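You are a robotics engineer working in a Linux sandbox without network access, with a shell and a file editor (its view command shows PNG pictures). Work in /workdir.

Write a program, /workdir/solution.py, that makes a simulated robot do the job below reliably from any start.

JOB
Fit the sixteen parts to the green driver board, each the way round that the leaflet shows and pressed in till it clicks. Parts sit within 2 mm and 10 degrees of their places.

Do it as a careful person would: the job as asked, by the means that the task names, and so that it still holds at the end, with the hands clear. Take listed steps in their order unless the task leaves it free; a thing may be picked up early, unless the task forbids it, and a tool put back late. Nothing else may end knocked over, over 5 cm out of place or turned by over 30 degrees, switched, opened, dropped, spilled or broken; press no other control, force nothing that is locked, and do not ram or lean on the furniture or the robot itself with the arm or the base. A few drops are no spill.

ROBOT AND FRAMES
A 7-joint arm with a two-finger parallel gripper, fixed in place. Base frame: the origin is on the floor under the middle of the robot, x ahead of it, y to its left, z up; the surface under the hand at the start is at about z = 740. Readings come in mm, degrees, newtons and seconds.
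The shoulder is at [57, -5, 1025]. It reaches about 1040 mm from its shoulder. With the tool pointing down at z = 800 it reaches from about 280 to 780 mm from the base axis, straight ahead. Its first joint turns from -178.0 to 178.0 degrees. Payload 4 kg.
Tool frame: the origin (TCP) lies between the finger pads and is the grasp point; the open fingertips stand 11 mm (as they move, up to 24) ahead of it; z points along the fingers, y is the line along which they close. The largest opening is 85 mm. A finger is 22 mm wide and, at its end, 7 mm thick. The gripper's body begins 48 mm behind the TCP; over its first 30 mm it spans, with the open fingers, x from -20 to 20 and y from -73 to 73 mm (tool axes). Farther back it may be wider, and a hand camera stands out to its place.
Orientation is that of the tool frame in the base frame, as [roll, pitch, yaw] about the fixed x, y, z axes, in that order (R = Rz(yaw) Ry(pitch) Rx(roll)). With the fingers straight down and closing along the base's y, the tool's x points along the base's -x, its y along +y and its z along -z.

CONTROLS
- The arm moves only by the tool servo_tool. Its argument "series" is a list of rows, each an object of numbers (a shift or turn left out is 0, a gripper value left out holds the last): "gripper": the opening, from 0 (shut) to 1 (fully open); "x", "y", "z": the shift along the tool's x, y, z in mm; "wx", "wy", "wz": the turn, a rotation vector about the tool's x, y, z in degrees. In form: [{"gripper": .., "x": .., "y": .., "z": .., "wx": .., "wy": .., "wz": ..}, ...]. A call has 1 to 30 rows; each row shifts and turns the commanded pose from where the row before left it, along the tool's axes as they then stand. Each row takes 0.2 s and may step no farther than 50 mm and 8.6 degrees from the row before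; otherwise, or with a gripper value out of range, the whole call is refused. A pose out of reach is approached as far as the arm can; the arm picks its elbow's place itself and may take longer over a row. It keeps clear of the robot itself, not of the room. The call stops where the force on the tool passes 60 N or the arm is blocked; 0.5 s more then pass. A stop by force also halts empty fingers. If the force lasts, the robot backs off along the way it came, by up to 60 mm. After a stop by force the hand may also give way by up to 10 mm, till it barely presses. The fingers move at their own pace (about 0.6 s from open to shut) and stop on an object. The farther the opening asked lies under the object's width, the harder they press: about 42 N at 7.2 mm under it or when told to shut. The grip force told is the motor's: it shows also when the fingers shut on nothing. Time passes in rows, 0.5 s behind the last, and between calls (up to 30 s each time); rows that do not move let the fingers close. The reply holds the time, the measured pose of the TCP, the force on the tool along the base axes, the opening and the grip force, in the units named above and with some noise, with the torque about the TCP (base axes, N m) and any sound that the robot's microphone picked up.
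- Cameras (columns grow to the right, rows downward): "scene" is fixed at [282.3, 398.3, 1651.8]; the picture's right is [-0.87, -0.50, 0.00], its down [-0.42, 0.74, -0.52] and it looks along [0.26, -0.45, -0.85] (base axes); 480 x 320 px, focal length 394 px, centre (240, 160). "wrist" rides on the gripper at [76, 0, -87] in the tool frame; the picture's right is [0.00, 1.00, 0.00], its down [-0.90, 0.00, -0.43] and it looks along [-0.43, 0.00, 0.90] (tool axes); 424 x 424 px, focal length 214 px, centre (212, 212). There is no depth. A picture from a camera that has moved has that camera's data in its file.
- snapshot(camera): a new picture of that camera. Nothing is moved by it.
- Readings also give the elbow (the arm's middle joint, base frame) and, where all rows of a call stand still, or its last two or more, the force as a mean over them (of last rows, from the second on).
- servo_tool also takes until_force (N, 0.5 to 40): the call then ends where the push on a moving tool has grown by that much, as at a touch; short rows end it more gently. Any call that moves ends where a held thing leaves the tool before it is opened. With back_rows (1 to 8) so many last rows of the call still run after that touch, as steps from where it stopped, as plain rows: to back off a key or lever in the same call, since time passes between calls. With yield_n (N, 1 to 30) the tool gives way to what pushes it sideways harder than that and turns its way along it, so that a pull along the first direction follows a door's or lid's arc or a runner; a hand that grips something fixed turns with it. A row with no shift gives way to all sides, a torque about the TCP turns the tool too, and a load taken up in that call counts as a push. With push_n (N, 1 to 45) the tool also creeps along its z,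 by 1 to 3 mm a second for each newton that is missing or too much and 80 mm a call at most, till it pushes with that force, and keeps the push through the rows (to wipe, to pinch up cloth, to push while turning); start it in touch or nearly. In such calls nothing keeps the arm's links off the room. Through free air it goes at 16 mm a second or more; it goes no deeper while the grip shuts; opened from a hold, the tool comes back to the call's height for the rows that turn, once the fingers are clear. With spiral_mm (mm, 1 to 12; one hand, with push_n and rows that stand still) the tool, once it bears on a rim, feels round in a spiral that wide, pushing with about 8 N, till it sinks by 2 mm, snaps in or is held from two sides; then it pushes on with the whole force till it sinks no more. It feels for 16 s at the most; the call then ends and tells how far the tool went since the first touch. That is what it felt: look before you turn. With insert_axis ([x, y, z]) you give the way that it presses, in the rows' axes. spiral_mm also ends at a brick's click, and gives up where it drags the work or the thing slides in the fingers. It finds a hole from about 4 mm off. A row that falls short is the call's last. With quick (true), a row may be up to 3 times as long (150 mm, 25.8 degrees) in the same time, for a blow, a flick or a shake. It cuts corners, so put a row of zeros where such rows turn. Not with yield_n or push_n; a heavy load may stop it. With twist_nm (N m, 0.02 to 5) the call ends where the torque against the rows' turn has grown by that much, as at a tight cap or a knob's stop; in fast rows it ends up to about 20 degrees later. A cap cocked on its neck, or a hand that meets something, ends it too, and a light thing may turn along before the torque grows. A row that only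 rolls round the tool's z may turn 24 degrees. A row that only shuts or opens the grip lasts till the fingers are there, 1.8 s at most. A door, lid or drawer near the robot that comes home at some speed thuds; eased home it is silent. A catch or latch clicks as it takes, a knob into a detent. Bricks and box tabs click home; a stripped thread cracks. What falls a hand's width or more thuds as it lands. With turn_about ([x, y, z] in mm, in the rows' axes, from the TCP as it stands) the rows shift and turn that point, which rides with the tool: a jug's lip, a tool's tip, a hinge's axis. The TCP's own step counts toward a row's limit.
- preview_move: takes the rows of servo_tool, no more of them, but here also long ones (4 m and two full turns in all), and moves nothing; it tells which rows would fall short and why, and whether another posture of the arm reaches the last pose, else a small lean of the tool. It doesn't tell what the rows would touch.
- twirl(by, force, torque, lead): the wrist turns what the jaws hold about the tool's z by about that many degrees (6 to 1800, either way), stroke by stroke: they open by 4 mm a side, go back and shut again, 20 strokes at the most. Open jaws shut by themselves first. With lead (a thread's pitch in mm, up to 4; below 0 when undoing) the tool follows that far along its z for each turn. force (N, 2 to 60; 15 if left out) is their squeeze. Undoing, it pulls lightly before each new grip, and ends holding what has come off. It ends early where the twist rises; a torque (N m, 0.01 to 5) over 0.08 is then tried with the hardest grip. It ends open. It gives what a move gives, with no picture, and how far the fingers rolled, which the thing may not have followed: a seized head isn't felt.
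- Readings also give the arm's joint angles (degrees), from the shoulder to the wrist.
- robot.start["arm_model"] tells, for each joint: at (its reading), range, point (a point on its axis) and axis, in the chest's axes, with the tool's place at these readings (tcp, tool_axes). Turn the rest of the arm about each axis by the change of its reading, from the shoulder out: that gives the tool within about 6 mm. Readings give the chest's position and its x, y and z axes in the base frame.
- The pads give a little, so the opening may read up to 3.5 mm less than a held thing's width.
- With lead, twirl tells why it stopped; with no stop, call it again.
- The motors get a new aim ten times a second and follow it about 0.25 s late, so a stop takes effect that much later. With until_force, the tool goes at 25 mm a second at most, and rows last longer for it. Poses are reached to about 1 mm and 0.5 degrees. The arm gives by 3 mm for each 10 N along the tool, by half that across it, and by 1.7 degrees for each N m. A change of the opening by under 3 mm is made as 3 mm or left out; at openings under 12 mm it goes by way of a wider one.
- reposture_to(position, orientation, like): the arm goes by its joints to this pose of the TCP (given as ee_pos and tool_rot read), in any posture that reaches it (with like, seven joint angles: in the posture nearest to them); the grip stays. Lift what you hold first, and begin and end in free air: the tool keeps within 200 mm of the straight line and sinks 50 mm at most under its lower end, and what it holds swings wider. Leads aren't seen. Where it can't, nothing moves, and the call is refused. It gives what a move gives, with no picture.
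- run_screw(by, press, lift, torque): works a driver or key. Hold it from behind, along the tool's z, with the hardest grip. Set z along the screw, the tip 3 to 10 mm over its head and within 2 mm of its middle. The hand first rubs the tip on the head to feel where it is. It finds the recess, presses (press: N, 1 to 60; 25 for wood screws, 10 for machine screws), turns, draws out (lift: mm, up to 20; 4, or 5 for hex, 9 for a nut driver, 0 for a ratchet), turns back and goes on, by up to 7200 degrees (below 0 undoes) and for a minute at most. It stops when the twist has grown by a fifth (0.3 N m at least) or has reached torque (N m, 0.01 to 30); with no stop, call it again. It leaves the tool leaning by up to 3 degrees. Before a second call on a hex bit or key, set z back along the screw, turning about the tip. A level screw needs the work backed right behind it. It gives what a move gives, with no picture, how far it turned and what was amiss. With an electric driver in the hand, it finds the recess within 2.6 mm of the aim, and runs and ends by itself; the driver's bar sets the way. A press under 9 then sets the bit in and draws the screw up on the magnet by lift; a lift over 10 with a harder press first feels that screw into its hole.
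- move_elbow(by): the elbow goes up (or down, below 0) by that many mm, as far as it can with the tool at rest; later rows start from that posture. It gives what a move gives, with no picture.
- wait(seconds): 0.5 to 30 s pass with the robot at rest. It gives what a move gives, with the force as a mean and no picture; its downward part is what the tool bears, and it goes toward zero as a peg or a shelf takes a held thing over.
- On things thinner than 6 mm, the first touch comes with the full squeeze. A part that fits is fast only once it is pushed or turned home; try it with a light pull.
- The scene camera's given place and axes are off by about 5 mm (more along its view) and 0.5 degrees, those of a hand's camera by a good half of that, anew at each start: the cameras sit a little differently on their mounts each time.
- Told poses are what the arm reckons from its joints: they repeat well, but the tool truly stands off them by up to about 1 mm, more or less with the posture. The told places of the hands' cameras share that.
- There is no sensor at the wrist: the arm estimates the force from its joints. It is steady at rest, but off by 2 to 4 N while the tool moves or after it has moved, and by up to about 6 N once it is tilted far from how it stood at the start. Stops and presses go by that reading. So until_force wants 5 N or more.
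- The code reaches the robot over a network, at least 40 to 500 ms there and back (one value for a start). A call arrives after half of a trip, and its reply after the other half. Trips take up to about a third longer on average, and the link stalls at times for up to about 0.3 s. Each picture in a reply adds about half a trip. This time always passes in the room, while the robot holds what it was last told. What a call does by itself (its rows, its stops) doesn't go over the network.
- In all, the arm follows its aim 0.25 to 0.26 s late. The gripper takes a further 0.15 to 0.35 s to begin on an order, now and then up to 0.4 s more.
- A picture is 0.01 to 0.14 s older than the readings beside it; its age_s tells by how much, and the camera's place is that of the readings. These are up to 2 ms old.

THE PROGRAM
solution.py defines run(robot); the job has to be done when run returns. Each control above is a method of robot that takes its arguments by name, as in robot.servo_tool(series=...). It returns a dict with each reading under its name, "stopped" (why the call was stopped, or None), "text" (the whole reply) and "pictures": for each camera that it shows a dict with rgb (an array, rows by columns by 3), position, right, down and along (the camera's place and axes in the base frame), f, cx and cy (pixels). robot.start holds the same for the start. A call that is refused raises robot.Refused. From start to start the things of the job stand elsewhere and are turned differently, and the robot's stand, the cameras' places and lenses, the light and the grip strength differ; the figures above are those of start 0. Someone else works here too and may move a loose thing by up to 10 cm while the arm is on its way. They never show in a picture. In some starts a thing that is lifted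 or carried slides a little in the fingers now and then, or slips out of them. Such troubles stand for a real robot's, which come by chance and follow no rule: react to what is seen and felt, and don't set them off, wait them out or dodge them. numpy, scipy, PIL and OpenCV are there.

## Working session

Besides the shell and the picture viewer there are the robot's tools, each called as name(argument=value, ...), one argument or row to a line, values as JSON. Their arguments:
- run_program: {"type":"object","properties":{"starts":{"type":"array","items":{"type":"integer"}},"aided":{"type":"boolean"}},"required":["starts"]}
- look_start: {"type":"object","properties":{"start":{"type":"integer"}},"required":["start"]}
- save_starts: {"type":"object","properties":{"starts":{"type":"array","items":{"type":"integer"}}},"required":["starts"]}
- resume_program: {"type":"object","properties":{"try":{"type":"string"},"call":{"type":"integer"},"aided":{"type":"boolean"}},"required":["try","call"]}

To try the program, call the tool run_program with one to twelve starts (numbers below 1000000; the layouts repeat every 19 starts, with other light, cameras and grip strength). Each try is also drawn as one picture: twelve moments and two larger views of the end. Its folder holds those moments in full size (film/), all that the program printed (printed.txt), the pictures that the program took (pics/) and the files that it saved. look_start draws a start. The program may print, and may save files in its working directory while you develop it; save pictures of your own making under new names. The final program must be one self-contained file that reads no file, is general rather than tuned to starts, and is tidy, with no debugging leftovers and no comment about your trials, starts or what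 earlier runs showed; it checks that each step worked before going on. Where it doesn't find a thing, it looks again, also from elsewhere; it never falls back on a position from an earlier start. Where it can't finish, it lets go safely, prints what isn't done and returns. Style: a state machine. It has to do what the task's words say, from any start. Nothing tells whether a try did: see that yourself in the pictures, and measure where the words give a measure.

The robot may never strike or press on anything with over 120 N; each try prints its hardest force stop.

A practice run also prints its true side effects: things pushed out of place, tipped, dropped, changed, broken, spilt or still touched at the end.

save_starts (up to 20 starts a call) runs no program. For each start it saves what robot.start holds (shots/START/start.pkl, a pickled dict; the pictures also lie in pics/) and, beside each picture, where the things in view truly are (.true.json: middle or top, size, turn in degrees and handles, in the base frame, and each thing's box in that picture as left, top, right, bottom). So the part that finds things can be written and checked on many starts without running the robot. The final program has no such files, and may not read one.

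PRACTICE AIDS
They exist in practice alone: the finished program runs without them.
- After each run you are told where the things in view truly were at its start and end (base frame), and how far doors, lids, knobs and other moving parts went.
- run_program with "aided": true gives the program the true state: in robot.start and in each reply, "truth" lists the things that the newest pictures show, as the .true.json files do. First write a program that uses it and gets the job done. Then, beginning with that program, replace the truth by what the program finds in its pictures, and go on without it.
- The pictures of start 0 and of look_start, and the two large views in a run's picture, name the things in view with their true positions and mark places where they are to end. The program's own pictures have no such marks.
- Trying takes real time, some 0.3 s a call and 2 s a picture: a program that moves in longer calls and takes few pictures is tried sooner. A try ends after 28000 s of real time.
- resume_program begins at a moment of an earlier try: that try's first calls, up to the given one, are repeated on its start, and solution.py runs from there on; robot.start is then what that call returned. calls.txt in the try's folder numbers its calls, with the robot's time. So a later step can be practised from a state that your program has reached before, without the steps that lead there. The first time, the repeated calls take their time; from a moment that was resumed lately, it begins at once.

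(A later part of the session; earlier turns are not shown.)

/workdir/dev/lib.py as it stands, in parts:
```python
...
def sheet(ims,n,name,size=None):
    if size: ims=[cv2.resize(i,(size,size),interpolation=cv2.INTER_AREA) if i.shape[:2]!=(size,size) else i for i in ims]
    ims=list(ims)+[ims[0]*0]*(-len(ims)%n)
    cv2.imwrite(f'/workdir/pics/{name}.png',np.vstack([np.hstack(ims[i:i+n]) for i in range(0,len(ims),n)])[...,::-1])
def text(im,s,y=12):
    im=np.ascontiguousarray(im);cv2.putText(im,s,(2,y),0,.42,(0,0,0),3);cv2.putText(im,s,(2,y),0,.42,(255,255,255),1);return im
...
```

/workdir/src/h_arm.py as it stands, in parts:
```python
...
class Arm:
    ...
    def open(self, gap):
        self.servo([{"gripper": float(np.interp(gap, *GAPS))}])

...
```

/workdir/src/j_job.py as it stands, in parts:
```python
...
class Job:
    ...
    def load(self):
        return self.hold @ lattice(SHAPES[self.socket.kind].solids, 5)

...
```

```bash
cd /workdir && cat dev/lib.py; cat dev/trace.py; cat dev/build.sh
```

```text
import glob,os,pickle,json,sys,time
os.environ.setdefault('OPENBLAS_NUM_THREADS','1')
for _f in sorted(glob.glob('/workdir/src/*.py')): exec(compile(open(_f).read(),_f,'exec'))
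def overlay(view,shape,pose,half=36,scale=4,col=(255,255,0),rot=False):
    uv,_=view.project(pose@shape.middle);l,t=(uv-half).astype(int)
    pad=cv2.copyMakeBorder(view.rgb,200,200,200,200,0);l=int(np.clip(l,-190,540));t=int(np.clip(t,-190,540))
    im=cv2.resize((255*(pad[t+200:t+200+2*half,l+200:l+200+2*half]/255.)**.8).astype('u1'),None,fx=scale,fy=scale,interpolation=cv2.INTER_CUBIC)
    class V:pass
    v=Lens(view.camera,view.f*scale,(1,1));v.centre=(view.centre-(l,t))*scale
    lab,_=shape.draw(v,pose,(0,0,im.shape[1],im.shape[0]))
    rnd=np.array([s.form=='round' for s in shape.solids]+[False])[lab//FACES]&(lab%FACES>1);lab=np.where(rnd,lab//FACES*FACES+2,lab)
    pins=np.array([bool(s.pins) for s in shape.solids]+[False])[lab//FACES];lab=np.where(pins,lab//FACES*FACES,lab)
    e=(lab!=np.roll(lab,1,0))|(lab!=np.roll(lab,1,1));im[e]=(im[e]*.5+np.array(col)*.5).astype('u1')
    return im[::-1,::-1] if rot else im
def sheet(ims,n,name,size=None):
    if size: ims=[cv2.resize(i,(size,size),interpolation=cv2.INTER_AREA) if i.shape[:2]!=(size,size) else i for i in ims]
    ims=list(ims)+[ims[0]*0]*(-len(ims)%n)
    cv2.imwrite(f'/workdir/pics/{name}.png',np.vstack([np.hstack(ims[i:i+n]) for i in range(0,len(ims),n)])[...,::-1])
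def text(im,s,y=12):
    im=np.ascontiguousarray(im);cv2.putText(im,s,(2,y),0,.42,(0,0,0),3);cv2.putText(im,s,(2,y),0,.42,(255,255,255),1);return im
np.set_printoptions(precision=2,suppress=True,linewidth=170)
def load(d):
    D=pickle.load(open(d+'/log.pkl','rb'))
    for l in D['log']:
        if l['pic']['rgb'].ndim<3: l['pic']['rgb']=cv2.imdecode(l['pic']['rgb'],1)
    return D
def mosaic(views,z,x0=380,x1=1000,y0=-560,y1=700,s=1.2):
    yy,xx=np.meshgrid(np.arange(y1,y0,-1/s),np.arange(x1,x0,-1/s));W=np.dstack([xx,yy,xx*0+z]);best=xx*0;out=np.zeros((*xx.shape,3),'u1')
    for v in views:
        uv,d=v.project(W);u,w=(uv-.5).astype('f4').transpose(2,0,1)
        ok=cv2.remap((~grow(np.isfinite(v.fingers),6)).astype('u1'),u,w,0)>0;sc=ok/np.linalg.norm(W-v.camera.t,axis=-1)
        m=sc>best;out[m]=cv2.remap(v.rgb,u,w,cv2.INTER_CUBIC)[m];best=np.maximum(best,sc)
    return out
DATA={int(d.split('start')[1]):d for d in glob.glob('/workdir/runs/00[789]_start*')}
KIND={'controller module':'controller','pulse timer chip':'chip','power module':'power module','capacitor':'capacitor','motor driver':'driver','terminal plug':'plug','relay':'relay','red fuse':'red fuse','yellow fuse':'yellow fuse'}
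def pmap(f,xs):
    import multiprocessing as mp
    with mp.get_context('fork').Pool(2) as p: return p.map(f,xs,1)
def pk(p): return (p.R,p.t)
def outline(view,bodies,scale=2,im=None,col=(255,255,0)):
    if im is None: im=cv2.resize((255*(view.rgb/255.)**.8).astype('u1'),None,fx=scale,fy=scale,interpolation=cv2.INTER_CUBIC)
    v=Lens(view.camera,view.f*scale,im.shape[1::-1]);v.centre=view.centre*scale
    for sh,p in bodies:
        w=sh.window(v,p,2)
        if w is None: continue
        m=(sh.draw(v,p,w)[0]>=0).astype('u1');e=m>cv2.erode(m,np.ones((3,3),'u1'));c=im[w[1]:w[3],w[0]:w[2]];c[e]=(c[e]*.4+np.array(col)*.6).astype('u1')
    return im
def calib(s,_c={}):
    if not _c:_c.update(pickle.load(open('/workdir/dev/cal2.pkl','rb')))
    return [Pose(*p) for p in _c[s]]
def world(s):
    D=load(DATA[s]);b,m=calib(s);vs=[View(l['pic'],l['gap'],m) for l in D['log'] if l['tag']=='survey'];T=find_tray(vs);G=Ground(vs,T,find_leaflet(vs,T))
    socks=[(k.shape,b@k.mouth) for k in SOCKETS];rel=G.relief.with_bodies([(BOARD_SHAPE,b)]+socks);close={}
    for l in D['log']:
        if isinstance(l['tag'],tuple): close.setdefault(l['tag'],[]).append(View(l['pic'],l['gap'],m))
    return D,b,vs,G,socks,rel,close
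def instances(kind):
    M={}
    for o in pickle.load(open('/workdir/dev/inst.pkl','rb')):
        if o['k']==kind:
            m=M.setdefault(o['s'],calib(o['s'])[1]);yield o,[View({**p,'rgb':cv2.imdecode(p['rgb'],1)},g,m) for p,g in o['views']],Pose(*o['pose'])
class Run:
    "a traced run: views by call number, estimates, truth"
    def __init__(s,d):
        s.d='/workdir/runs/'+d;s.EV,s.S=pickle.load(open(s.d+'/ev.pkl','rb'));s.V={e[1]:e for e in s.EV if e[0]=='view'};s.mounts={}
        s.F=dict(zip([int(l.split()[0]) for l in open(s.d+'/calls.txt') if l.strip().endswith('snapshot')],sorted(glob.glob(s.d+'/pics/*_wrist.png'),key=lambda f:int(f.split('/')[-1].split('_')[0]))[1:]))
        C=sorted(s.F);F={};off=0;keys=sorted(s.V)
        for i,n in enumerate(keys):
            off=min(range(off,off+4),key=lambda o:sum(k-o not in s.F or k-o+1 in s.F for k in keys[i:i+6])+3*(n-o not in s.F));F[n]=s.F.get(n-off)
        if len(s.V[keys[0]])>5:
            fs=sorted(glob.glob(s.d+'/pics/*_wrist.json'),key=lambda f:int(f.split('/')[-1].split('_')[0]));K=collections.defaultdict(list)
            for f in fs: K[tuple(json.load(open(f))['position'])].append(f)
            F={n:min(K[tuple(s.V[n][5])] or ['/0_x.json'],key=lambda f:abs(int(f.split('/')[-1].split('_')[0])-n*1.03))[:-4]+'png' for n in keys}
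        s.F=F
    def view(s,n):
        j=json.load(open(s.F[n][:-3]+'json'));j=j.get('camera',j);j['rgb']=cv2.imread(s.F[n])[...,::-1].copy()
        e=s.V[n];m=s.mounts.setdefault(e[3][1].tobytes(),Pose(*e[3]));v=View(j,e[2],m);v.n=n;return v
    def get(s,tag,n): return [e for e in s.EV if e[0]==tag and (e[1]==n or isinstance(e[1],list) and e[1][-1]==n)]
    def truth(s,n,name): return [t for t in s.V[n][4] or [] if KIND.get(t['name'],t['name'])==name]
    def state(s,n): return s.S[max(k for k in s.S if k!='ground' and k<=n)]
    def ground(s,n):
        st=s.state(n);g=Ground.__new__(Ground);g.tray,g.leaflet=Pose(*st['tray']),Pose(*st['leaflet']);g.open=s.S['ground'][0];g.relief=Relief(s.S['ground'][1].astype('f4'));return g,Pose(*st['board']),st
def oddsim(e,mat):
    o=e.odds(e.levels[MATERIALS.index(mat)]);return np.dstack([np.clip(-o*110,0,255),np.clip(o*110,0,255),0*o]).astype('u1')


# ======== development trace
import pickle, time, traceback, sys
LOG=open('x.txt','w');np.set_printoptions(precision=1,suppress=True,linewidth=200)
def say(*a): print(*a,file=LOG,flush=True)
class Spy:
    def __init__(s,r): s.r,s.start,s.Refused,s.n,s.pics=r,r.start,r.Refused,globals().get('CALL0',0),0
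    def __getattr__(s,name):
        def f(**k):
            try: o=getattr(s.r,name)(**k)
            except s.Refused as e: say('    REFUSED',name,str(e)[:90]);raise
            s.n+=1
            if name=='snapshot':
                s.pics+=1;s.truth=o.get('truth')
                if o.get('heard'): say('    #%d snap heard'%s.n,o['heard'])
                return o
            if name=='preview_move': s.text=o['text'];return o
            st=(o['stopped'] or '').replace('; the commanded pose is now the measured one','').replace('the force on the tool changed by as much as was asked','TOUCH').split('; the comm')[0]
            if (st or o.get('heard') or name=='reposture_to') and 'push_n' not in k or k.get('push_n') and any(f.name=='drag' for f in traceback.extract_stack(limit=6)): say('    #%d'%s.n,name[:5],{a:b for a,b in k.items() if a in('push_n','spiral_mm')} or '',np.array(o['ee_pos']),'F',np.array(o['force']),'gap',o['finger_gap'],st,o.get('heard') or '')
            s.last=o;return o
        return f
EV=[]
def P(p): return (p.R,p.t)
def wrap(owner,name,after):
    f=owner[name] if isinstance(owner,dict) else getattr(owner,name)
    def g(*a,**k):
        r=f(*a,**k);after(r,*a,**k);return r
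    owner.__setitem__(name,g) if isinstance(owner,dict) else setattr(owner,name,g)
G=globals()
def tl(R): return '%+d'%(angle_between(R[:,2],-Z)*np.sign(R[2,0]+1e-6))
def _look(v,arm): v.n=arm.robot.n;v.force=arm.reply['force'];EV.append(('view',v.n,arm.gap,P(arm.mount),arm.robot.truth,v.told.t))
wrap(Arm,'look',_look)
def _study(r,job,part,views):
    if r: b=r[0];say('   study',part.kind,len(views),b.middle,'tilt%d'%angle_between(b.pose.R[:,2],Z),'sup%d mis%.2f lead%.2f so%.2f'%(b.support,b.misfit,lead(r),b.stands_out()));EV.append(('study',[v.n for v in views],b.kind,P(b.pose)))
wrap(Job,'study',_study)
def _inhand(h,kind,view,hold,others,jarred):
    m=SHAPES[kind].middle
    say('   #%d hand'%view.n,h@m-hold@m,turn_of(h.R@hold.R.T),'gap',view.gap);EV.append(('hand',view.n,kind,P(view.tool@h),P(hold)))
wrap(G,'in_hand',_inhand)
def _fb(r,views,board,softs,*a,**k):
    if views: EV.append(('board',[v.n for v in views],P(r[0]),P(board),r[2]))
    say('   board',len(views),r[0].t-board.t,turn_of(r[0].R@board.R.T),'mis%.2f'%r[2])
wrap(G,'fit_board',_fb)
def _ab(r,views,board,socket,*a):
    EV.append(('local',[v.n for v in views],P(r[0]),P(board),r[1]))
    say('      local',r[0]@socket.mouth.t-board@socket.mouth.t,turn_of(r[0].R@board.R.T),'n%d mis%.2f'%(len(r[1]),np.median(r[1] or [0])))
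wrap(G,'adjust_board',_ab)
def _obs(r,job):
    if not r: t=job.arm.measured();o=job.offset(t@job.hold,job.local);say('      offset',o.t,turn_of(o.R));EV.append(('offset',job.arm.robot.n,job.socket.kind,P(o),job.misses,P(job.local@Pose(job.twin,job.socket.mouth.t)),P(t)))
wrap(Job,'observe',_obs)
def _bear(r,job,force,*a):
    arm=job.arm;tip='tip%.1f'%job.tipped.angle_to(job.local) if job.tipped is not job.local else ''
    if job.hold: o=job.offset(arm.measured()@job.hold,job.tipped);d=(o.t[:2],'depth %.1f/%.1f'%(-o.t[2],-job.offset(arm.measured()@job.gripped,job.tipped).t[2]),turn_of(o.R))
    else: d=('height %.1f'%sys._getframe(2).f_locals['height'](),)
    say('    #%d bear'%arm.robot.n,force,*d,'F',job.tipped.R.T@arm.reply['force'],'g%.1f'%arm.gap,tip,arm.reply.get('heard') or '',(arm.reply['stopped'] or '')[:40])
wrap(Job,'bear',_bear)
wrap(Plan,'first_grasp',lambda r,pl,pose,*a:say('   grasp',r and ('%.1f w%.1f s%.1f tilt%s'%(r[0],r[2],r[3],tl((pose@r[1]).R)))))
wrap(G,'rough_grasp',lambda r,part,*a:say('   rough',r and ('%.1f w%.1f tilt%s'%(r[0],r[2],tl((part.pose@r[1]).R)))))
wrap(Plan,'staging',lambda r,pl,hold,*a:say('   staging %.1f'%r[0],r[1] and (r[1].t,'down',-r[1].R[2],tl((r[1]@hold.inv()).R))))
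wrap(G,'spot_parts',lambda r,*a:r and say('   spotted',[(p.kind[:6],p.middle.round().astype(int).tolist()) for p in r]))
wrap(Arm,'can_follow',lambda r,arm,poses:r or say('   cannot',arm.aim.t,tl(arm.aim.R),np.array(arm.reply['joint angles']),'->',poses[-1].t,tl(poses[-1].R),arm.robot.text[17:90]))
_S=Sighting.__init__
def _sight(s,*a):
    _S(s,*a);who=sys._getframe(1).f_code.co_name
    if who in('pick','verify'):
        j=sys._getframe(1).f_locals['self'];EV.append((who,[v.n for v in s.views],s.kind,P(s.pose)))
        say('   #%d seen'%s.views[-1].n,*((s.middle-j.part.middle,) if who=='pick' else (j.offset(s.pose,j.board).t,turn_of(j.offset(s.pose,j.board).R))),'sup%d mis%.2f'%(s.support,s.misfit))
Sighting.__init__=_sight
def light(p): return p and (p.kind,P(p.pose),p.support,p.misfit)
def run(robot):
    spy=Spy(robot);job=Job(spy);state=job.survey;t0=time.time();STATES={}
    if G.get('PROFILE'): import cProfile;prof=cProfile.Profile(time.process_time);prof.enable()
    if 'RESTORE' in G: state=RESTORE(job)
    try:
        while state:
            if state.__name__=='choose':
                STATES[spy.n]=dict(board=P(job.board),mount=P(job.arm.mount),aim=P(job.arm.aim),loose=[light(p) for p in job.loose],fitted={SOCKETS.index(s):P(p) for s,p in job.fitted.items()},
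                    tray=P(job.ground.tray),leaflet=P(job.ground.leaflet));STATES['ground']=(job.ground.open,job.ground.relief.heights.astype('i2'))
            say('#%d t%d %s'%(spy.n,job.arm.reply['t'],state.__name__.upper()),(job.socket.kind,SOCKETS.index(job.socket)) if state.__name__ in('inspect','seek') else '')
            state=state()
            if 'HOOK' in G: state=HOOK(job,state)
            if time.time()-t0>G.get('BUDGET',3000) and state and state.__name__ in('choose','inspect','seek','survey'): say('OUT OF TIME');state=job.leave
            pickle.dump((EV,STATES),open('ev.pkl','wb'))
    except Exception: say(traceback.format_exc());print(traceback.format_exc()[-600:])
    if G.get('PROFILE'): prof.disable();prof.dump_stats('prof.out')
    import resource;print('MB',resource.getrusage(0).ru_maxrss//1024,end=' ')
    print('fitted',len(job.fitted),'calls',spy.n,'pics',spy.pics,'real %d cpu %d sim %d'%(time.time()-t0,time.process_time(),job.arm.reply['t']),'fails',{SOCKETS.index(k[1]):v for k,v in job.tries.items() if isinstance(k,tuple) and k[0]=='failures' and v})
wrap(G,'dragging',lambda r,part,board,*a:say('   dragging',board.inv()@part.middle,r and ('%.1f gap%d tilt%s'%(r[0],r[2],tl(r[1].R)),board.R.T@r[3])))
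_open=Arm.open
def _o(arm,gap):
    _open(arm,gap)
    if sys._getframe(1).f_code.co_name=='grip': say('      grip ask%.1f gap%.1f f%.1f'%(gap,arm.gap,arm.reply['grasp_force']))
Arm.open=_o
_grip=Arm.grip
def _g(arm,width):
    L=sys._getframe(1).f_locals;t=arm.measured();ob=L['obstacles']
    say('      at grip: planned gap %.1f now %.1f sunk %.1f/%.1f'%(L['gap'],ob.exact.clearance(t@hand_points(round(arm.gap,1),0)[0]),L['sunk'],L['self'].bedding().clearance(L['seen'].pose@L['part'].shape.tips)))
    _grip(arm,width)
Arm.grip=_g
#!/bin/bash
# usage: build.sh [final | extra python lines]
cd /workdir
if [ "$1" = final ]; then cat src/*.py > solution.py; else cat src/*.py dev/trace.py > solution.py; printf '%s\n' "$@" >> solution.py; fi
python3 -c "import ast;ast.parse(open('solution.py').read())" && wc -l solution.py
```

```bash
cd /workdir && cat > dev/u1.py <<'E'
import glob,json,sys,numpy as np
d='runs/'+sys.argv[1];a,b=int(sys.argv[2]),int(sys.argv[3])
fs=sorted(glob.glob(d+'/pics/*_wrist.json'),key=lambda f:int(f.split('/')[-1].split('_')[0]))
out=[]
for f in fs:
    n=int(f.split('/')[-1].split('_')[0])
    if a<=n<=b:
        j=json.load(open(f));p=np.array(j['position']);al=np.array(j['along']);t=p+al*(750-p[2])/al[2]
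        out.append('%d:(%d,%d,%d)>(%d,%d)'%(n,*p,*t[:2]))
print(' '.join(out))
E
python3 dev/u1.py 034_start104 0 700
```

```text
0:(158,396,1116)>(332,396) 5:(551,-328,1000)>(430,-330) 9:(550,-59,999)>(430,-60) 12:(551,210,999)>(431,210) 16:(551,480,1000)>(431,479) 19:(651,360,999)>(604,359) 20:(651,360,999)>(604,359) 24:(650,100,999)>(603,99) 27:(649,-159,998)>(603,-159) 31:(649,-379,998)>(603,-379) 34:(771,-259,999)>(767,-258) 38:(770,-30,999)>(766,-29) 41:(770,199,1000)>(768,200) 45:(770,429,999)>(768,430) 46:(770,429,999)>(768,430) 50:(598,181,927)>(568,224) 53:(592,64,913)>(528,109) 57:(693,165,912)>(629,209) 60:(705,83,912)>(711,159) 64:(548,158,872)>(784,272) 68:(717,277,859)>(839,370) 73:(645,323,828)>(810,409) 79:(684,249,832)>(859,340) 84:(734,392,892)>(675,358) 87:(783,266,892)>(717,251) 91:(716,391,892)>(666,344) 92:(716,391,892)>(666,344) 96:(802,260,880)>(737,321) 97:(802,260,880)>(737,321) 106:(801,266,892)>(731,332) 114:(769,236,931)>(685,298) 117:(639,416,922)>(623,383) 121:(576,206,893)>(617,296) 124:(714,258,865)>(829,357) 129:(645,306,828)>(821,373) 130:(645,306,828)>(821,373) 135:(682,229,831)>(849,324) 139:(743,370,892)>(678,345) 142:(788,251,892)>(723,226) 145:(734,372,891)>(673,341) 146:(734,372,891)>(673,341) 150:(637,309,868)>(720,296) 162:(297,382,854)>(371,370) 163:(297,382,854)>(371,370) 172:(343,317,836)>(495,445) 173:(343,317,836)>(495,445) 176:(390,426,892)>(456,439) 177:(390,426,892)>(456,439) 182:(454,329,892)>(449,397) 187:(302,348,840)>(459,474) 188:(302,348,840)>(460,474) 191:(361,264,840)>(519,390) 192:(361,264,840)>(519,390) 195:(312,380,871)>(369,371) 196:(312,380,871)>(369,371) 210:(312,379,867)>(368,370) 218:(335,348,856)>(514,450) 219:(335,348,856)>(514,450) 223:(432,403,891)>(485,361) 224:(432,403,892)>(485,361) 227:(368,283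,832)>(513,414) 228:(368,283,832)>(513,414) 241:(384,357,893)>(317,373) 246:(293,334,832)>(404,490) 249:(361,267,833)>(505,396) 250:(361,267,833)>(505,396) 253:(432,415,892)>(449,349) 254:(432,415,892)>(449,349) 258:(449,317,892)>(390,283) 261:(345,430,892)>(307,373) 264:(307,373,872)>(364,358) 265:(307,373,872)>(363,358) 278:(314,387,867)>(368,373) 279:(314,387,867)>(368,373) 287:(327,352,840)>(486,476) 288:(327,352,840)>(486,475) 293:(412,339,879)>(460,435) 296:(369,279,833)>(513,410) 297:(369,279,833)>(513,410) 300:(314,387,872)>(370,372) 301:(314,387,872)>(371,372) 313:(315,386,867)>(368,372) 314:(315,386,867)>(368,372) 322:(330,350,848)>(502,466) 323:(330,350,847)>(502,465) 327:(369,281,832)>(511,410) 328:(369,281,832)>(511,409) 331:(421,413,892)>(482,386) 332:(421,413,892)>(482,386) 335:(462,348,872)>(405,363) 348:(463,347,867)>(408,361) 349:(463,347,867)>(408,361) 357:(374,311,844)>(472,492) 362:(307,350,848)>(479,465) 363:(307,350,848)>(479,465) 366:(415,445,892)>(453,388) 367:(415,445,892)>(453,388) 370:(465,354,892)>(417,305) 371:(465,354,892)>(417,305) 375:(362,264,840)>(519,388) 376:(362,264,840)>(519,388) 380:(302,348,840)>(460,473) 391:(372,322,842)>(468,504) 394:(298,353,831)>(406,511) 398:(427,421,892)>(397,482) 401:(465,372,892)>(435,433) 404:(328,442,892)>(395,453) 405:(328,442,892)>(395,453) 408:(371,301,830)>(506,435) 412:(314,399,872)>(371,385) 413:(314,399,872)>(371,385) 426:(314,386,868)>(368,372) 434:(334,349,854)>(514,455) 435:(334,349,854)>(514,455) 438:(421,413,892)>(483,387) 439:(421,413,892)>(483,387) 444:(376,286,843)>(475,465) 447:(301,343,832)>(413,499) 450:(314,386,872)>(370,372) 451:(314,386,872)>(370,372) 463:(315,386,868)>(368,372) 464:(315,386,868)>(368,372) 473:(333,349,853)>(508,457) 474:(333,349,853)>(509,457) 477:(368,277,833)>(514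,406) 478:(368,277,833)>(515,406) 482:(423,412,892)>(484,383) 483:(423,412,892)>(484,383) 486:(462,347,872)>(405,362) 499:(462,346,868)>(408,361) 507:(376,309,840)>(478,481) 508:(376,309,840)>(478,481) 511:(297,340,834)>(406,502) 514:(427,408,892)>(396,469) 517:(465,359,892)>(434,420) 522:(345,441,892)>(413,435) 523:(345,441,892)>(413,435) 526:(370,286,830)>(507,418) 537:(761,364,851)>(922,514) 542:(713,420,841)>(908,485) 543:(713,420,841)>(908,485) 545:(713,420,841)>(907,484) 546:(713,420,841)>(907,484) 549:(817,429,904)>(812,429) 550:(817,430,904)>(812,429) 559:(815,430,922)>(810,429) 562:(597,158,941)>(599,166) 564:(597,158,917)>(599,165) 580:(597,156,927)>(597,166) 583:(523,-47,893)>(539,18) 586:(451,-8,837)>(651,-4) 589:(452,-94,837)>(651,-90) 590:(452,-94,837)>(651,-89) 593:(579,-108,892)>(583,-40) 596:(567,-3,892)>(500,3) 600:(531,-136,892)>(469,-108) 603:(581,-126,873)>(520,-66) 612:(579,-128,886)>(511,-62) 615:(568,14,866)>(537,-63) 623:(503,-39,854)>(698,-129) 628:(478,-106,843)>(682,-91) 631:(612,-104,893)>(603,-36) 634:(595,-17,892)>(528,-5) 638:(470,7,846)>(661,-70) 641:(440,-107,846)>(631,-185) 642:(440,-107,846)>(631,-185) 645:(535,-92,911)>(544,-35) 646:(535,-92,912)>(544,-35) 655:(533,-91,923)>(543,-31) 656:(533,-91,923)>(543,-31) 660:(661,292,837)>(757,62) 661:(661,292,837)>(757,62) 663:(650,284,811)>(730,131) 675:(649,284,819)>(738,116) 676:(649,284,819)>(738,116) 678:(635,275,814)>(736,133) 679:(635,275,814)>(735,133) 681:(632,273,812)>(737,132) 696:(632,273,818)>(745,118) 698:(621,263,813)>(740,135) 700:(683,296,813)>(721,124)
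```

View /workdir/runs/034_start104/film.png

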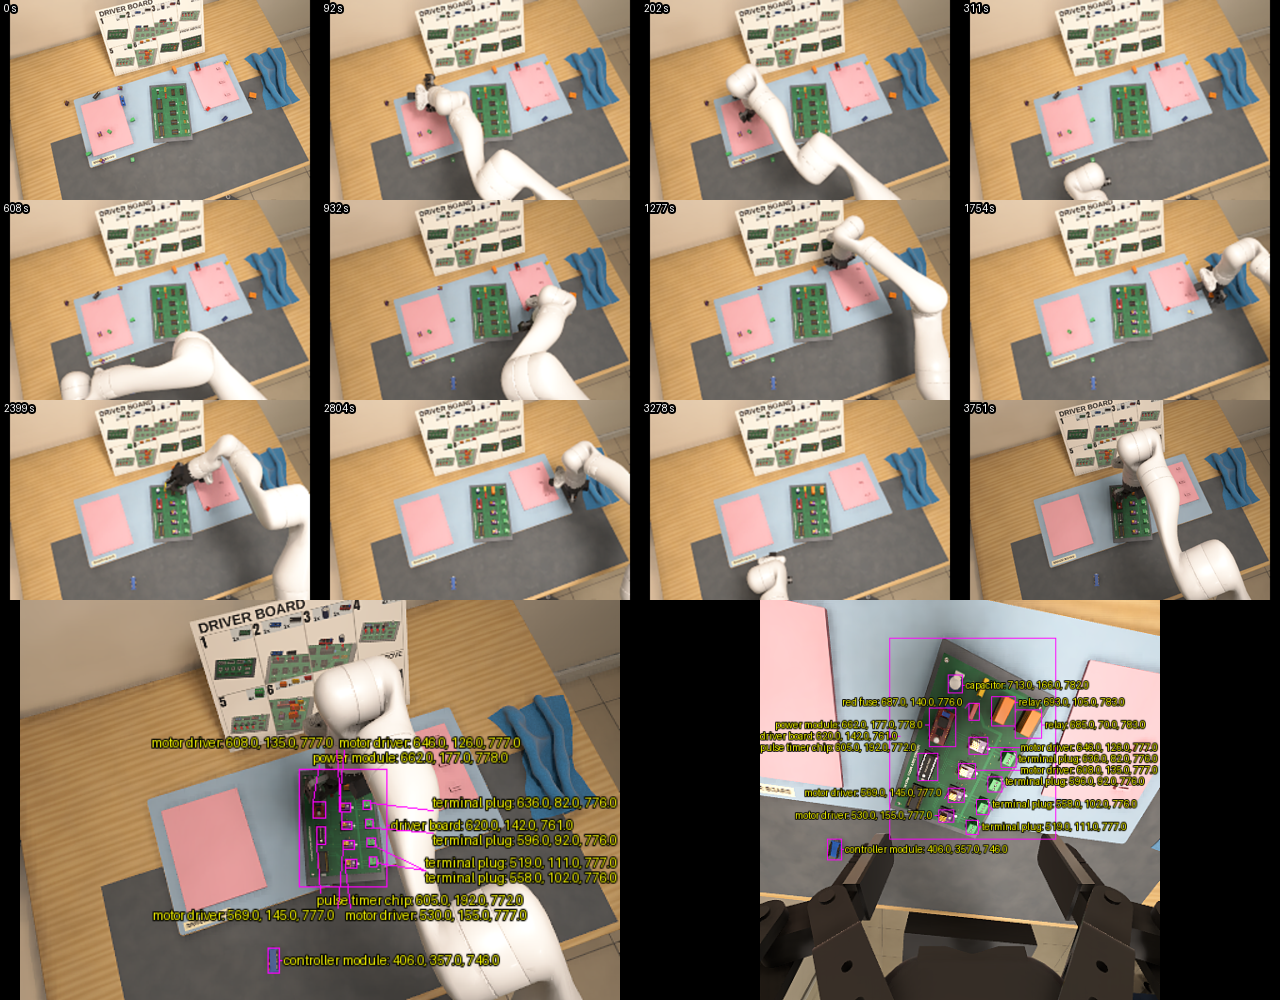

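```bash
cd /workdir && cat > dev/u2.py <<'E'
import sys;exec(open('dev/lib.py').read())
d='runs/'+sys.argv[1];ims=[]
for n in sys.argv[2:]:
    im=cv2.imread(f'{d}/pics/{int(n):03d}_wrist.png')[...,::-1]
    ims.append(text((255*(im/255.)**.7).astype('u1'),n))
sheet(ims,4,'u2',380)
E
python3 dev/u2.py 034_start104 150 162 172 176 195 210 218 223 264 278 287 300 313 335 348 357
```

```text
(no output)
```

View /workdir/pics/u2.png

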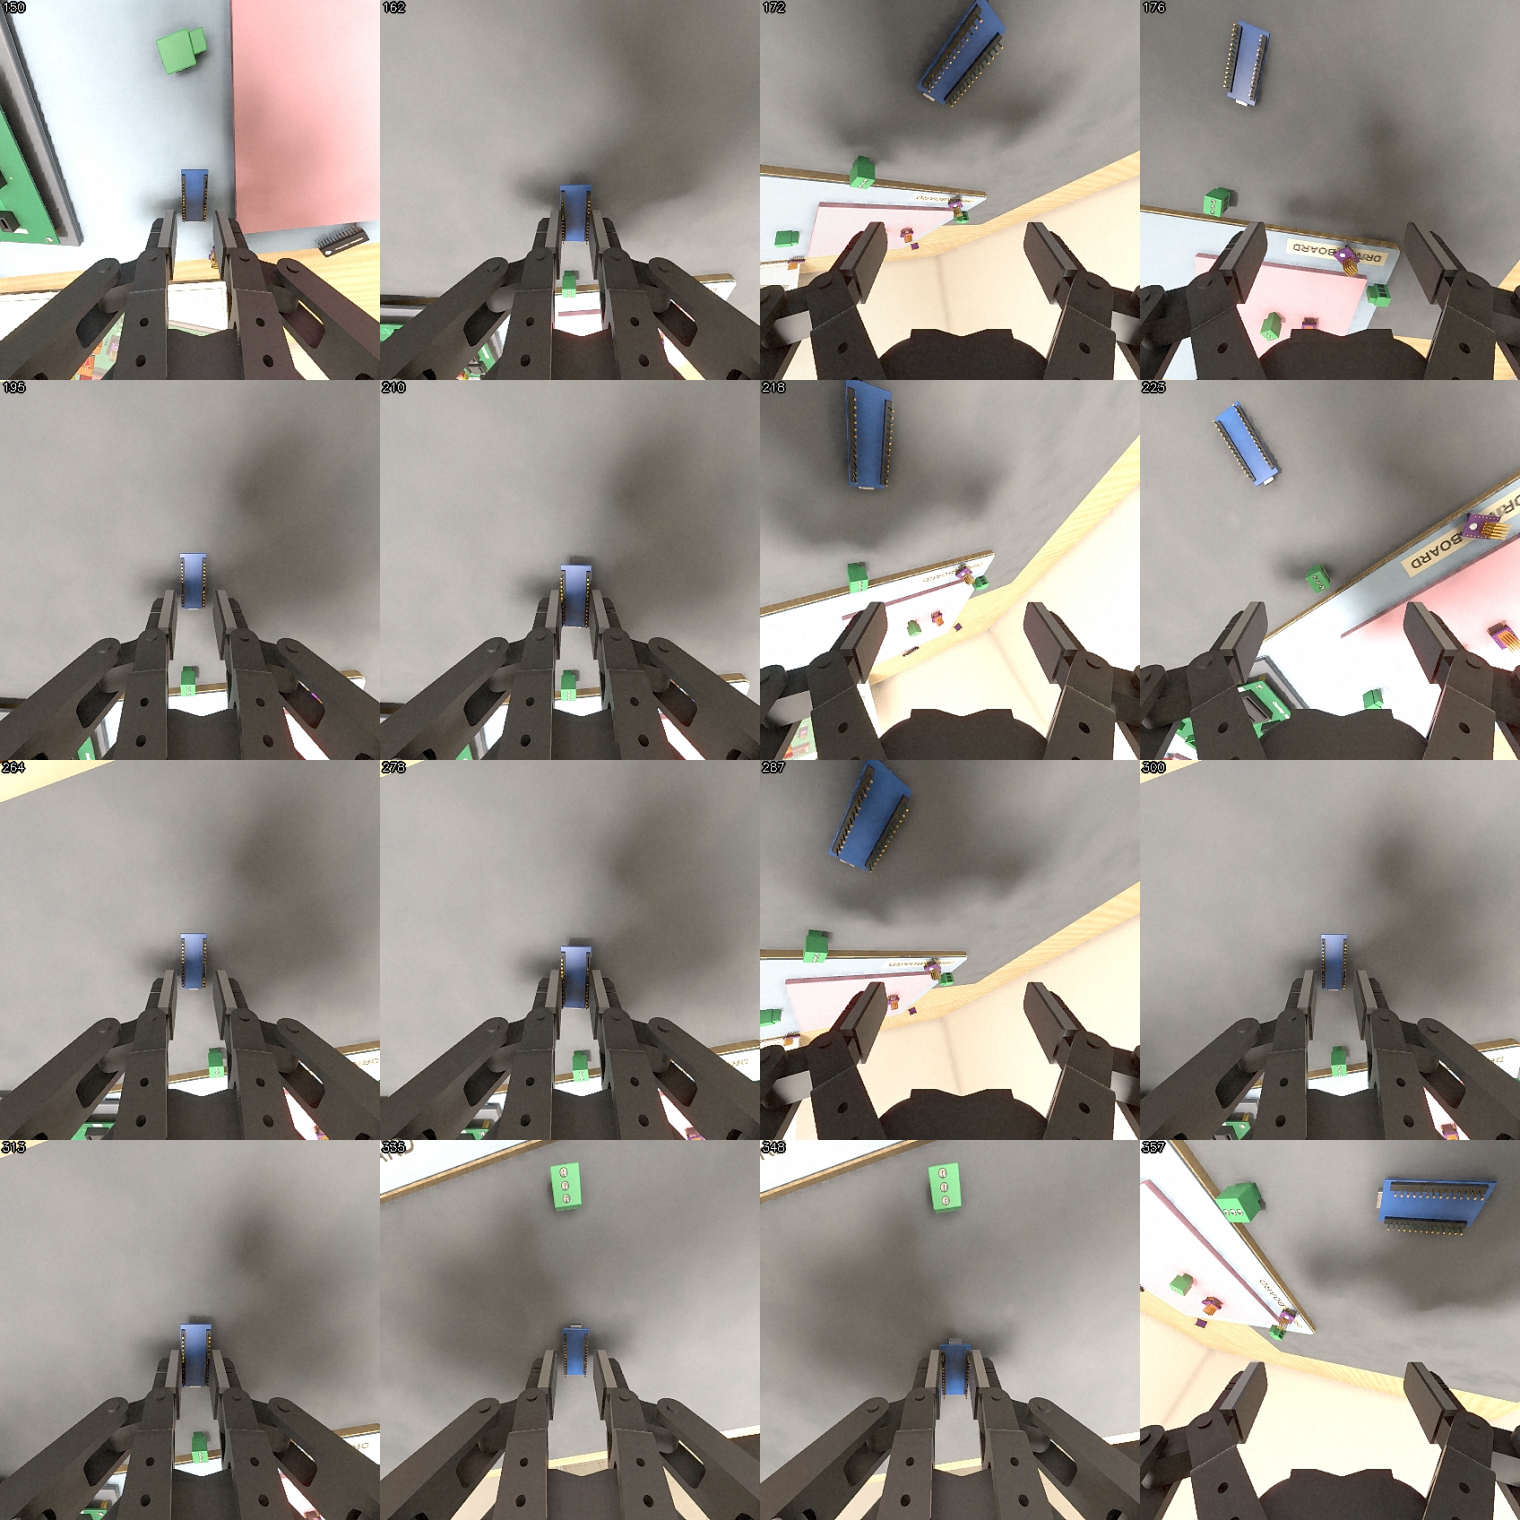

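```bash
cd /workdir && cat src/i_grasp.py
```

```text
# --------------------------------------------------------------------------- choosing grasps

ENTRY = 4.0
REGRASP = 6.0
WIDE, NARROW = 5.0, 2.5

# The closing axis, the box between the two faces that the pads can bear on, and a cost.
FUSE_GRIPS = [(0, Solid("", 9.4, 2, (6.1, 19)), 0), (1, Solid("", 9.4, 2.2, (8, 19)), 1)]
GRIPS = {
    "controller": [(1, Solid("", 18.6, 9, (6, 10.1)), 0), (0, Solid("", (-23.8, 21.7), 4, (8.4, 12.5)), 3)],
    "chip": [(1, Solid("", 16.7, 8.2, (0, 6.8)), 0), (0, Solid("", 17.8, 6.9, (6, 10.2)), 1.5)],
    "capacitor": [(1, Solid("", 0.5, 7.8, (6, 29.6)), 0)],
    "power module": [(1, Solid("", 18.6, 10.15, (6, 10.3)), 0), (0, Solid("", 21.15, 10, (8.5, 10.3)), 3)],
    "driver": [(0, Solid("", 7.55, 9.9, (6, 10.2)), 0), (1, Solid("", 7.5, 10.05, (6, 10.2)), 0.6)],
    "plug": [(0, Solid("", 7.8, (-7.35, 5.3), (6.1, 19.7)), 0), (1, Solid("", 7.8, (-7.35, 5.3), (6.1, 19.7)), 0.2),
             (2, Solid("", 6.8, 3.8, (0, 20)), 0.5)],
    "relay": [(1, Solid("", 14.2, 6.25, (6.2, 31.7)), 0), (0, Solid("", 14.2, 6.25, (6.2, 31.7)), 0.5),
              (2, Solid("", 11, 4, (0, 31.7)), 2)],
    "yellow fuse": FUSE_GRIPS,
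    "red fuse": FUSE_GRIPS,
}
MODULE_TOPS = {"controller": (0, 0, 11.2), "chip": (0, 0, 10.3), "power module": (0, 0, 17), "driver": (0, 2.5, 20.6)}


@functools.cache
def stands(kind):
    """The poses in which a part stays when it is set down on the plane z = 0, each with a cost for being shaky."""
    shape, middle, found = SHAPES[kind], weight_middle(kind), []
    if kind == "capacitor":
        downs = [(turn(roll * Z) @ X, 20) for roll in range(0, 360, 15)] + [(Z, 20)]
    else:
        downs = []
        for down in shape.hull.equations[:, :3]:
            heights = (shape.tips - middle) @ down
            feet = ((shape.tips - middle) @ swing(down, -Z).T)[heights > heights.max() - 0.25, :2]
            margin = -spatial.ConvexHull(feet, qhull_options="QJ").equations[:, 2].max()
            downs.append((down, math.degrees(math.atan2(margin, heights.max()))))
    for down, steadiness in sorted(downs, key=lambda d: -d[1]):
        if steadiness > 3 and all(angle_between(down, -pose.R[2]) > 12 for pose, _ in found):
            axes = swing(down, -Z)
            found.append((Pose(axes, [*-(axes @ middle)[:2], -(shape.tips @ axes[2]).min()]), 2 * max(12 / steadiness - 1, 0)))
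    return found


class Grasps:
    """Many ways to hold one kind of part: tool axes and origins in the part's frame, widths and costs."""

    def __init__(self, kind):
        groups = []
        for (axis, faces, cost), roll in itertools.product(GRIPS[kind], range(0, 180, 15) if kind == "capacitor" else [0]):
            size, centre, rolled = faces.hi - faces.lo, (faces.hi + faces.lo) / 2, turn(roll * Z)
            spots = mesh([0.0] if i == axis else np.linspace(-s / 2, s / 2, 2 + int(s / 1.5)) for i, s in enumerate(size))
            pitch = 0.8 if np.delete(size, axis).min() < 7 and kind != "capacitor" else 2.2
            across, back = map(np.ravel, np.meshgrid(np.arange(-15, 16, 1.5 if kind in FUSES else 3), np.arange(-8, 14, pitch)))
            for angle, side in itertools.product(np.arange(0, 360, 7.5), (0, 180)):
                axes = np.roll(np.eye(3), 1 - axis, 1) @ turn(angle * Y) @ turn(side * Z)
                inset = np.minimum(11 - np.abs(spots @ axes[:, 0] + across[:, None]), back[:, None] - spots @ axes[:, 2])
                bearing = np.clip(inset - 0.5, 1e-6, 1)
                bearing /= bearing.sum(1, keepdims=True)
                contact, depth = bearing @ spots, inset.max(1)
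                spread = np.sqrt(np.maximum(bearing @ (spots ** 2).sum(1) - (contact ** 2).sum(1), 0))
                costs = cost + 3 / (spread + 1) + 12 / (spread + 1) ** 2 + 4 / np.clip(depth, 1, 8)
                costs += 0.12 * np.linalg.norm(np.delete(contact + centre, axis, 1)[:, :-1], axis=1)
                costs += 0.04 * np.linalg.norm(contact + centre - weight_middle(kind), axis=1)
                origins = centre - np.outer(across, axes[:, 0]) - np.outer(pad_tip(size[axis]) - back, axes[:, 2])
                good = (depth > 2.2) & (costs < costs.min() + 4)
                groups.append((np.tile(rolled @ axes, (good.sum(), 1, 1)), origins[good] @ rolled.T,
                               np.full(good.sum(), size[axis].round(1)), costs[good], np.full(good.sum(), len(groups))))
        self.axes, self.origins, self.widths, self.costs, self.families = (np.concatenate(column) for column in zip(*groups))
        self.on_level = np.array([self.handling(pose, None, WIDE) for pose, _ in stands(kind)], "f4")

    def handling(self, pose, obstacles, slack, chosen=slice(None), **options):
        return handling(pose.R @ self.axes[chosen], pose @ self.origins[chosen], self.widths[chosen], obstacles, slack, **options)


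grasps_of = functools.cache(Grasps)


def handling(axes, origins, widths, obstacles, slack, thorough=True, lift=40):
    """The costs of tool poses at which the fingers open or shut; inf where the hand has no room or cannot reach.

    widths is one opening, or one for each pose. Without obstacles the ground is the plane z = 0, anywhere within reach.
    """
    tilt, slope = np.degrees(np.arccos(np.clip(-axes[:, 2, 2], -1, 1))), np.degrees(np.arcsin(np.minimum(np.abs(axes[:, 2, 1]), 1)))
    costs = np.where((tilt < 63) & (slope < 46), (tilt / 36) ** 2 + (slope / 24) ** 2, np.inf)
    if obstacles:
        live = np.isfinite(costs)
        costs[live] += 0.5 * np.maximum(*(awkwardness(axes[live], origins[live] + height * Z) for height in (0, lift)))
    passes = (True, False) if obstacles and thorough else (True,)
    for width, sparse in itertools.product(np.unique(widths), passes):
        live = np.nonzero(np.isfinite(costs) & (widths == width))[0]
        fingers, rest = hand_points(width, slack, sparse)
        if obstacles:
            gap, room, elbow_room = (obstacles.room(relief, points, axes[live], origins[live]) for relief, points in (
                (obstacles.fine, fingers), (obstacles.coarse, rest), (obstacles.coarse, hand_points(width, slack, True)[0])))
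        else:
            gap, room = ((axes[live, 2] @ points.T).min(1) + origins[live, 2] for points in (fingers, rest))
            elbow_room = gap
        costs[live[(gap < -0.8) | (room < 5)]] = np.inf
        if sparse == passes[-1]:
            costs[live] += 0.35 * np.maximum(2.2 - gap, 0) ** 2 + (np.maximum(16 - room, 0) / 8) ** 2
            costs[live] += 0.25 * np.clip(-elbow_room, 0, 3)
    return costs


def entry_pose(socket, twin):
    """The pose on the board down to which the fingers need room to bring a part."""
    return Pose(twin, socket.mouth.t - ENTRY * Z)


class Plan:
    """What each grasp still costs until the part is in the socket, setting it down to change the grasp where that helps."""

    def __init__(self, socket, board, obstacles):
        self.socket, self.kind, self.board, self.grasps = socket, socket.kind, board, grasps_of(socket.kind)
        grasps, shaky = self.grasps, np.array([cost for _, cost in stands(self.kind)])
        entries = [board @ entry_pose(socket, twin) for twin in twins(self.kind)]
        self.after = finish = np.min([grasps.handling(entry, obstacles, 0, lift=30) for entry in entries], 0)
        for _ in range(3):
            self.from_stand = REGRASP + shaky + (grasps.on_level + (grasps.costs + self.after)).min(1)
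            self.after = np.minimum(finish, (grasps.on_level + self.from_stand[:, None]).min(0))

    def first_grasp(self, pose, obstacles, doubt):
        """The best grasp on a part at this pose, as (cost, tool pose in the part's frame, width, slack), or None."""
        grasps, options = self.grasps, []
        prospect = grasps.costs + self.after + doubt * RANDOM.random(grasps.families.max() + 1)[grasps.families]
        for slack, extra in ((WIDE, 0), (NARROW, 1.5)):
            costs = prospect + extra + grasps.handling(pose, obstacles, slack, thorough=False)
            for chosen in np.array_split(np.argsort(costs)[:np.isfinite(costs).sum()], 12):
                if len(chosen) and (not options or costs[chosen[0]] < min(option[0] for option in options)):
                    exact = prospect[chosen] + extra + grasps.handling(pose, obstacles, slack, chosen)
                    best = chosen[exact.argmin()]
                    options.append((exact.min(), Pose(grasps.axes[best], grasps.origins[best]), grasps.widths[best], slack))
        return min((option for option in options if np.isfinite(option[0])), key=lambda option: option[0], default=None)

    def entries(self, hold, width, obstacles, turns):
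        """The costs with which a part that sits at hold in the tool goes into the socket, for each of these turns of it."""
        tools = [self.board @ entry_pose(self.socket, twin) @ hold.inv() for twin in turns]
        axes, origins = stacked(tools)
        return handling(axes, origins + 1.5 * Z, width, obstacles, 0, lift=25)

    def staging(self, hold, width, spots, obstacles, doubt):
        """The cost and the pose at which to set down a held part for a better grasp."""
        grasps, tool, options = self.grasps, hold.inv(), [(math.inf, None)]
        poses = [pose for pose, _ in stands(self.kind)]
        axes, origins = stacked([pose @ tool for pose in poses])
        costs = self.from_stand + doubt * RANDOM.random(len(poses)) + handling(axes, origins + 1.5 * Z, width, None, WIDE)
        for stand in np.argsort(costs)[:min(3, np.isfinite(costs).sum())]:
            places = [Pose(turn(yaw * Z), spot) @ poses[stand] for spot in spots for yaw in range(0, 360, 15)]
            axes, origins = stacked(places)
            total = handling(axes @ tool.R, origins + axes @ tool.t + 1.5 * Z, width, obstacles, WIDE)
            prospect = grasps.on_level[stand] + grasps.costs + self.after
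            order = np.argsort(prospect)[:np.isfinite(prospect).sum()]
            nexts = order[np.sort(np.unique(grasps.families[order], return_index=True)[1])[:10]]
            regrips = [handling(axes @ grasps.axes[g], origins + axes @ grasps.origins[g], grasps.widths[g], obstacles, WIDE)
                       for g in nexts]
            total += (np.transpose(regrips) + grasps.costs[nexts] + self.after[nexts]).min(1)
            total += REGRASP + stands(self.kind)[stand][1] + np.repeat(np.linspace(0, 0.6, len(spots)), 24)
            total += doubt * RANDOM.random(len(places))
            options.append((total.min(), places[total.argmin()]))
        return min(options, key=lambda option: option[0])


def rough_grasp(part, obstacles, doubt):
    """A level squeeze across the part as it lies, good enough to move it: (cost, tool pose in its frame, width, slack) or None."""
    points, middle = part.pose @ lattice(part.shape.solids, 2.5), part.pose @ weight_middle(part.kind)
    extents = np.array([np.ptp(points @ pointing_down(yaw)[:, 1]) for yaw in range(180)])
    askew, options = extents / ndimage.minimum_filter1d(extents, 91, mode="wrap") - 1, []
    for yaw in extents.argmin() + np.arange(0, 360, 10):
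        if askew[yaw % 180] > 0.25 + 0.03 * doubt:
            continue
        closing, extent = pointing_down(yaw)[:, 1], extents[yaw % 180]
        width, centre = 2.0 * math.ceil(extent / 2), (points @ closing).min() + extent / 2
        axes = np.repeat([pointing_down(yaw) @ turn(lean * Y) for lean in range(-50, 51, 10)], 9, 0)
        tips = middle + (centre - middle @ closing) * closing + axes[:, :, 0] * np.tile(np.arange(-12, 13, 3), 11)[:, None]
        origins = tips + axes[:, :, 2] * (5 - pad_tip(width))
        origins[:, 2] += np.maximum(0.4 - obstacles.room(obstacles.fine, hand_points(width, NARROW)[0], axes, origins), 0)
        local = (points - origins[:, None]) @ axes
        inset = np.minimum(11 - np.abs(local[..., 0]), pad_tip(width) - local[..., 2])
        depth = np.minimum(*(np.where(side * local[..., 1] > width / 4, inset, -9).max(1) for side in (1, -1)))
        share = np.clip(inset, 0, 1).mean(1)
        costs = np.where(depth > 1.8, 8 / np.clip(depth, 1, 8) + 3 * (1 - share) + 14 * askew[yaw % 180] + width / 15, np.inf)
        live = np.isfinite(costs)
        costs[live] += handling(axes[live], origins[live], width, obstacles, NARROW)
        best = costs.argmin()
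        options.append((costs[best] + doubt * RANDOM.random(), part.pose.inv() @ Pose(axes[best], origins[best]), width, NARROW))
    return min((option for option in options if np.isfinite(option[0])), key=lambda option: option[0], default=None)


def free_spots(ground, obstacles, near, doubtful):
    """Level places with room around them, in easy reach and away from doubtful places, the best first."""
    heights = obstacles.exact.under(FIELD).astype("f4")
    disc = cv2.getStructuringElement(cv2.MORPH_ELLIPSE, (17, 17))
    around = cv2.dilate(heights, cv2.getStructuringElement(cv2.MORPH_ELLIPSE, (45, 45))) - heights
    level = (cv2.dilate(heights, disc) - cv2.erode(heights, disc) < 1) & (heights < FOAM + 1) & ~grow(~ground.open, 18)
    costs = np.abs(np.linalg.norm(FIELD - SHOULDER[:2], axis=2) - 490) / 50 + np.linalg.norm(FIELD - near[:2], axis=2) / 250
    costs += np.minimum(around, 35) / 20 + (heights < TRAY - 1)
    costs += 2 * sum(np.linalg.norm(FIELD - place[:2], axis=2) < 50 for place in doubtful)
    costs, spots = np.where(level, costs, np.inf), []
    while len(spots) < 8 and np.isfinite(costs.min()):
        cell = np.unravel_index(costs.argmin(), costs.shape)
        spots.append(np.array([*FIELD[cell], heights[cell]]))
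        costs[np.linalg.norm(FIELD - FIELD[cell], axis=2) < 60] = np.inf
    return spots


def setting_down(tool, points, spots, width, obstacles):
    """A tool pose, turned only about the vertical, that sets a held part with these points down on one of the spots."""
    lowest = (np.vstack([points, hand_points(width, WIDE, True)[0]]) @ tool.R[2]).min()
    axes = np.array([turn(yaw * Z) @ tool.R for _ in spots for yaw in range(0, 360, 15)])
    origins = np.repeat(spots, 24, 0) - (axes @ points.mean(0)) * (1, 1, 0) - lowest * Z
    costs = handling(axes, origins + Z, width, obstacles, WIDE) + np.repeat(np.linspace(0, 1, len(spots)), 24)
    best = (costs - np.einsum("nij,ij->n", axes, tool.R) / 4).argmin()
    return Pose(axes[best], origins[best])


def poking(point, obstacles, near, gap=0, stroke=0 * Z):
    """The cost and the pose, near these axes, with which the shut fingertips or one open one bear on a point and go along a stroke."""
    leans = [0 * Z] + [leaning(angle, bearing_of(point) + side) for angle in (10, 20, 30, 42) for side in (0, 45, -45, 90, -90)]
    axes = np.array([pointing_down(yaw_and_lean(near)[0] + yaw, lean) for lean in leans for yaw in range(0, 360, 15)])
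    middle, half = ((0, gap / 2 + 3.5), (11, 3.5)) if gap else (0, (11, 7))
    lowest = np.c_[middle + np.clip(axes[:, 2, :2] * -10, -1, 1) * half, np.full(len(axes), pad_tip(gap))]
    origins = point - np.einsum("nij,nj->ni", axes, lowest)
    costs = gap / 50 + 12 * (1 + axes[:, 2, 2]) - np.einsum("nij,ij->n", axes, near) / 4
    shares = np.linspace(0, 1, 1 + math.ceil(np.linalg.norm(stroke) / 10))
    for share in shares:
        live = np.isfinite(costs)
        costs[live] += handling(axes[live], origins[live] + share * stroke, gap, obstacles, 0, lift=25) / len(shares)
    return costs.min(), Pose(axes[costs.argmin()], origins[costs.argmin()])


def dragging(part, board, ground, obstacles, doubt):
    """How a fingertip on a part can slide it to more open ground: (cost, tool pose, opening, level shift) or None."""
    points, middle = part.pose @ lattice(part.shape.solids, 1.5), part.pose @ weight_middle(part.kind)
    top = max(points[np.linalg.norm((points - middle)[:, :2], axis=1) < 4], key=lambda point: point[2])
    core, heading = middle + (points[::7] - middle) * (0.7, 0.7, 1), math.degrees(math.atan2(board.R[1, 0], board.R[0, 0]))
    ring, strokes = np.array([turn(bearing * Z) @ X * radius for bearing in range(0, 360, 20) for radius in (14, 22, 30)]), []
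    for bearing, length in itertools.product(heading + np.arange(0, 360, 15), (18, 32, 50, 72)):
        shift = turn(bearing * Z) @ X * length
        place, path = middle + shift, core + np.linspace(0, 1, length // 3)[1:, None, None] * shift
        if obstacles.exact.clearance(path).min() > -2 and ground.is_open(place + ring * 1.5).all():
            crowding = np.clip(obstacles.exact.under(place + ring) - obstacles.exact.under(path[-1]).min(), 0, 12).mean()
            remoteness = max(np.linalg.norm(place[:2]) - 650, 0)
            strokes.append((crowding + remoteness / 40 + length / 60 + doubt * RANDOM.random() / 3, shift))
    for _, shift in sorted(strokes, key=lambda stroke: stroke[0])[:20]:
        options = [(*poking(top, obstacles, pointing_down(heading), gap, shift), gap, shift) for gap in (0, 28, 44, 60, 76)]
        if np.isfinite((best := min(options, key=lambda option: option[0]))[0]):
            return best
    return None


def viewpoint(place, obstacles, start, earlier, distance):
    """A tool pose from which the camera sees a place from a new side, at least this far off and not far from start."""
    leans = [0 * Z] + [leaning(angle, bearing_of(place)) for angle in (15, 30, 42)]
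    turns = np.array([pointing_down(yaw, lean) for lean in leans for yaw in np.arange(0, 360, 30) + RANDOM.uniform(0, 30)] + [start.R])
    lines = np.array([CAMERA_IN_TOOL.R @ unit(np.array([u, v, 1])) for u in (0, -0.45, 0.45) for v in (-0.15, -0.4, -0.62)])
    axes, rays = np.repeat(turns, len(lines), 0), (turns @ lines.T).transpose(0, 2, 1).reshape(-1, 3)
    axes, rays = axes[rays[:, 2] < -0.62], rays[rays[:, 2] < -0.62]
    points = np.vstack(hand_points(OPEN, 0, True))
    lowest = ((points - CAMERA_IN_TOOL.t) @ axes[:, 2].T).min(0)
    lengths = np.maximum((max(BOARD_TOP + 22, place[2] + 25) - lowest - place[2]) / -rays[:, 2], distance)
    axes, rays, lengths = np.tile(axes, (2, 1, 1)), np.tile(rays, (2, 1)), np.r_[lengths, lengths + 25]
    origins = place - rays * lengths[:, None] - axes @ CAMERA_IN_TOOL.t
    costs = lengths / 50 + 0.4 * awkwardness(axes, origins + 15 * Z) + np.linalg.norm(origins - start.t, axis=1) / 400
    costs += np.arccos(np.clip((np.einsum("nij,ij->n", axes, start.R) - 1) / 2, -1, 1)) / 3
    costs += 4 * (obstacles.exact.clearance(place - rays[:, None] * np.arange(20, 110, 3)[:, None]) < 6)
    for view in earlier:
        costs += 3 * np.exp(-(np.degrees(np.arccos(np.clip(rays @ unit(place - view.camera.t), -1, 1))) / 40) ** 2)
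    for best in np.argsort(costs)[:np.isfinite(costs).sum()]:
        pose = Pose(axes[best], origins[best])
        if obstacles.coarse.clearance(pose @ np.vstack(hand_points(OPEN, 0))) > 12:
            return pose
    return None
```

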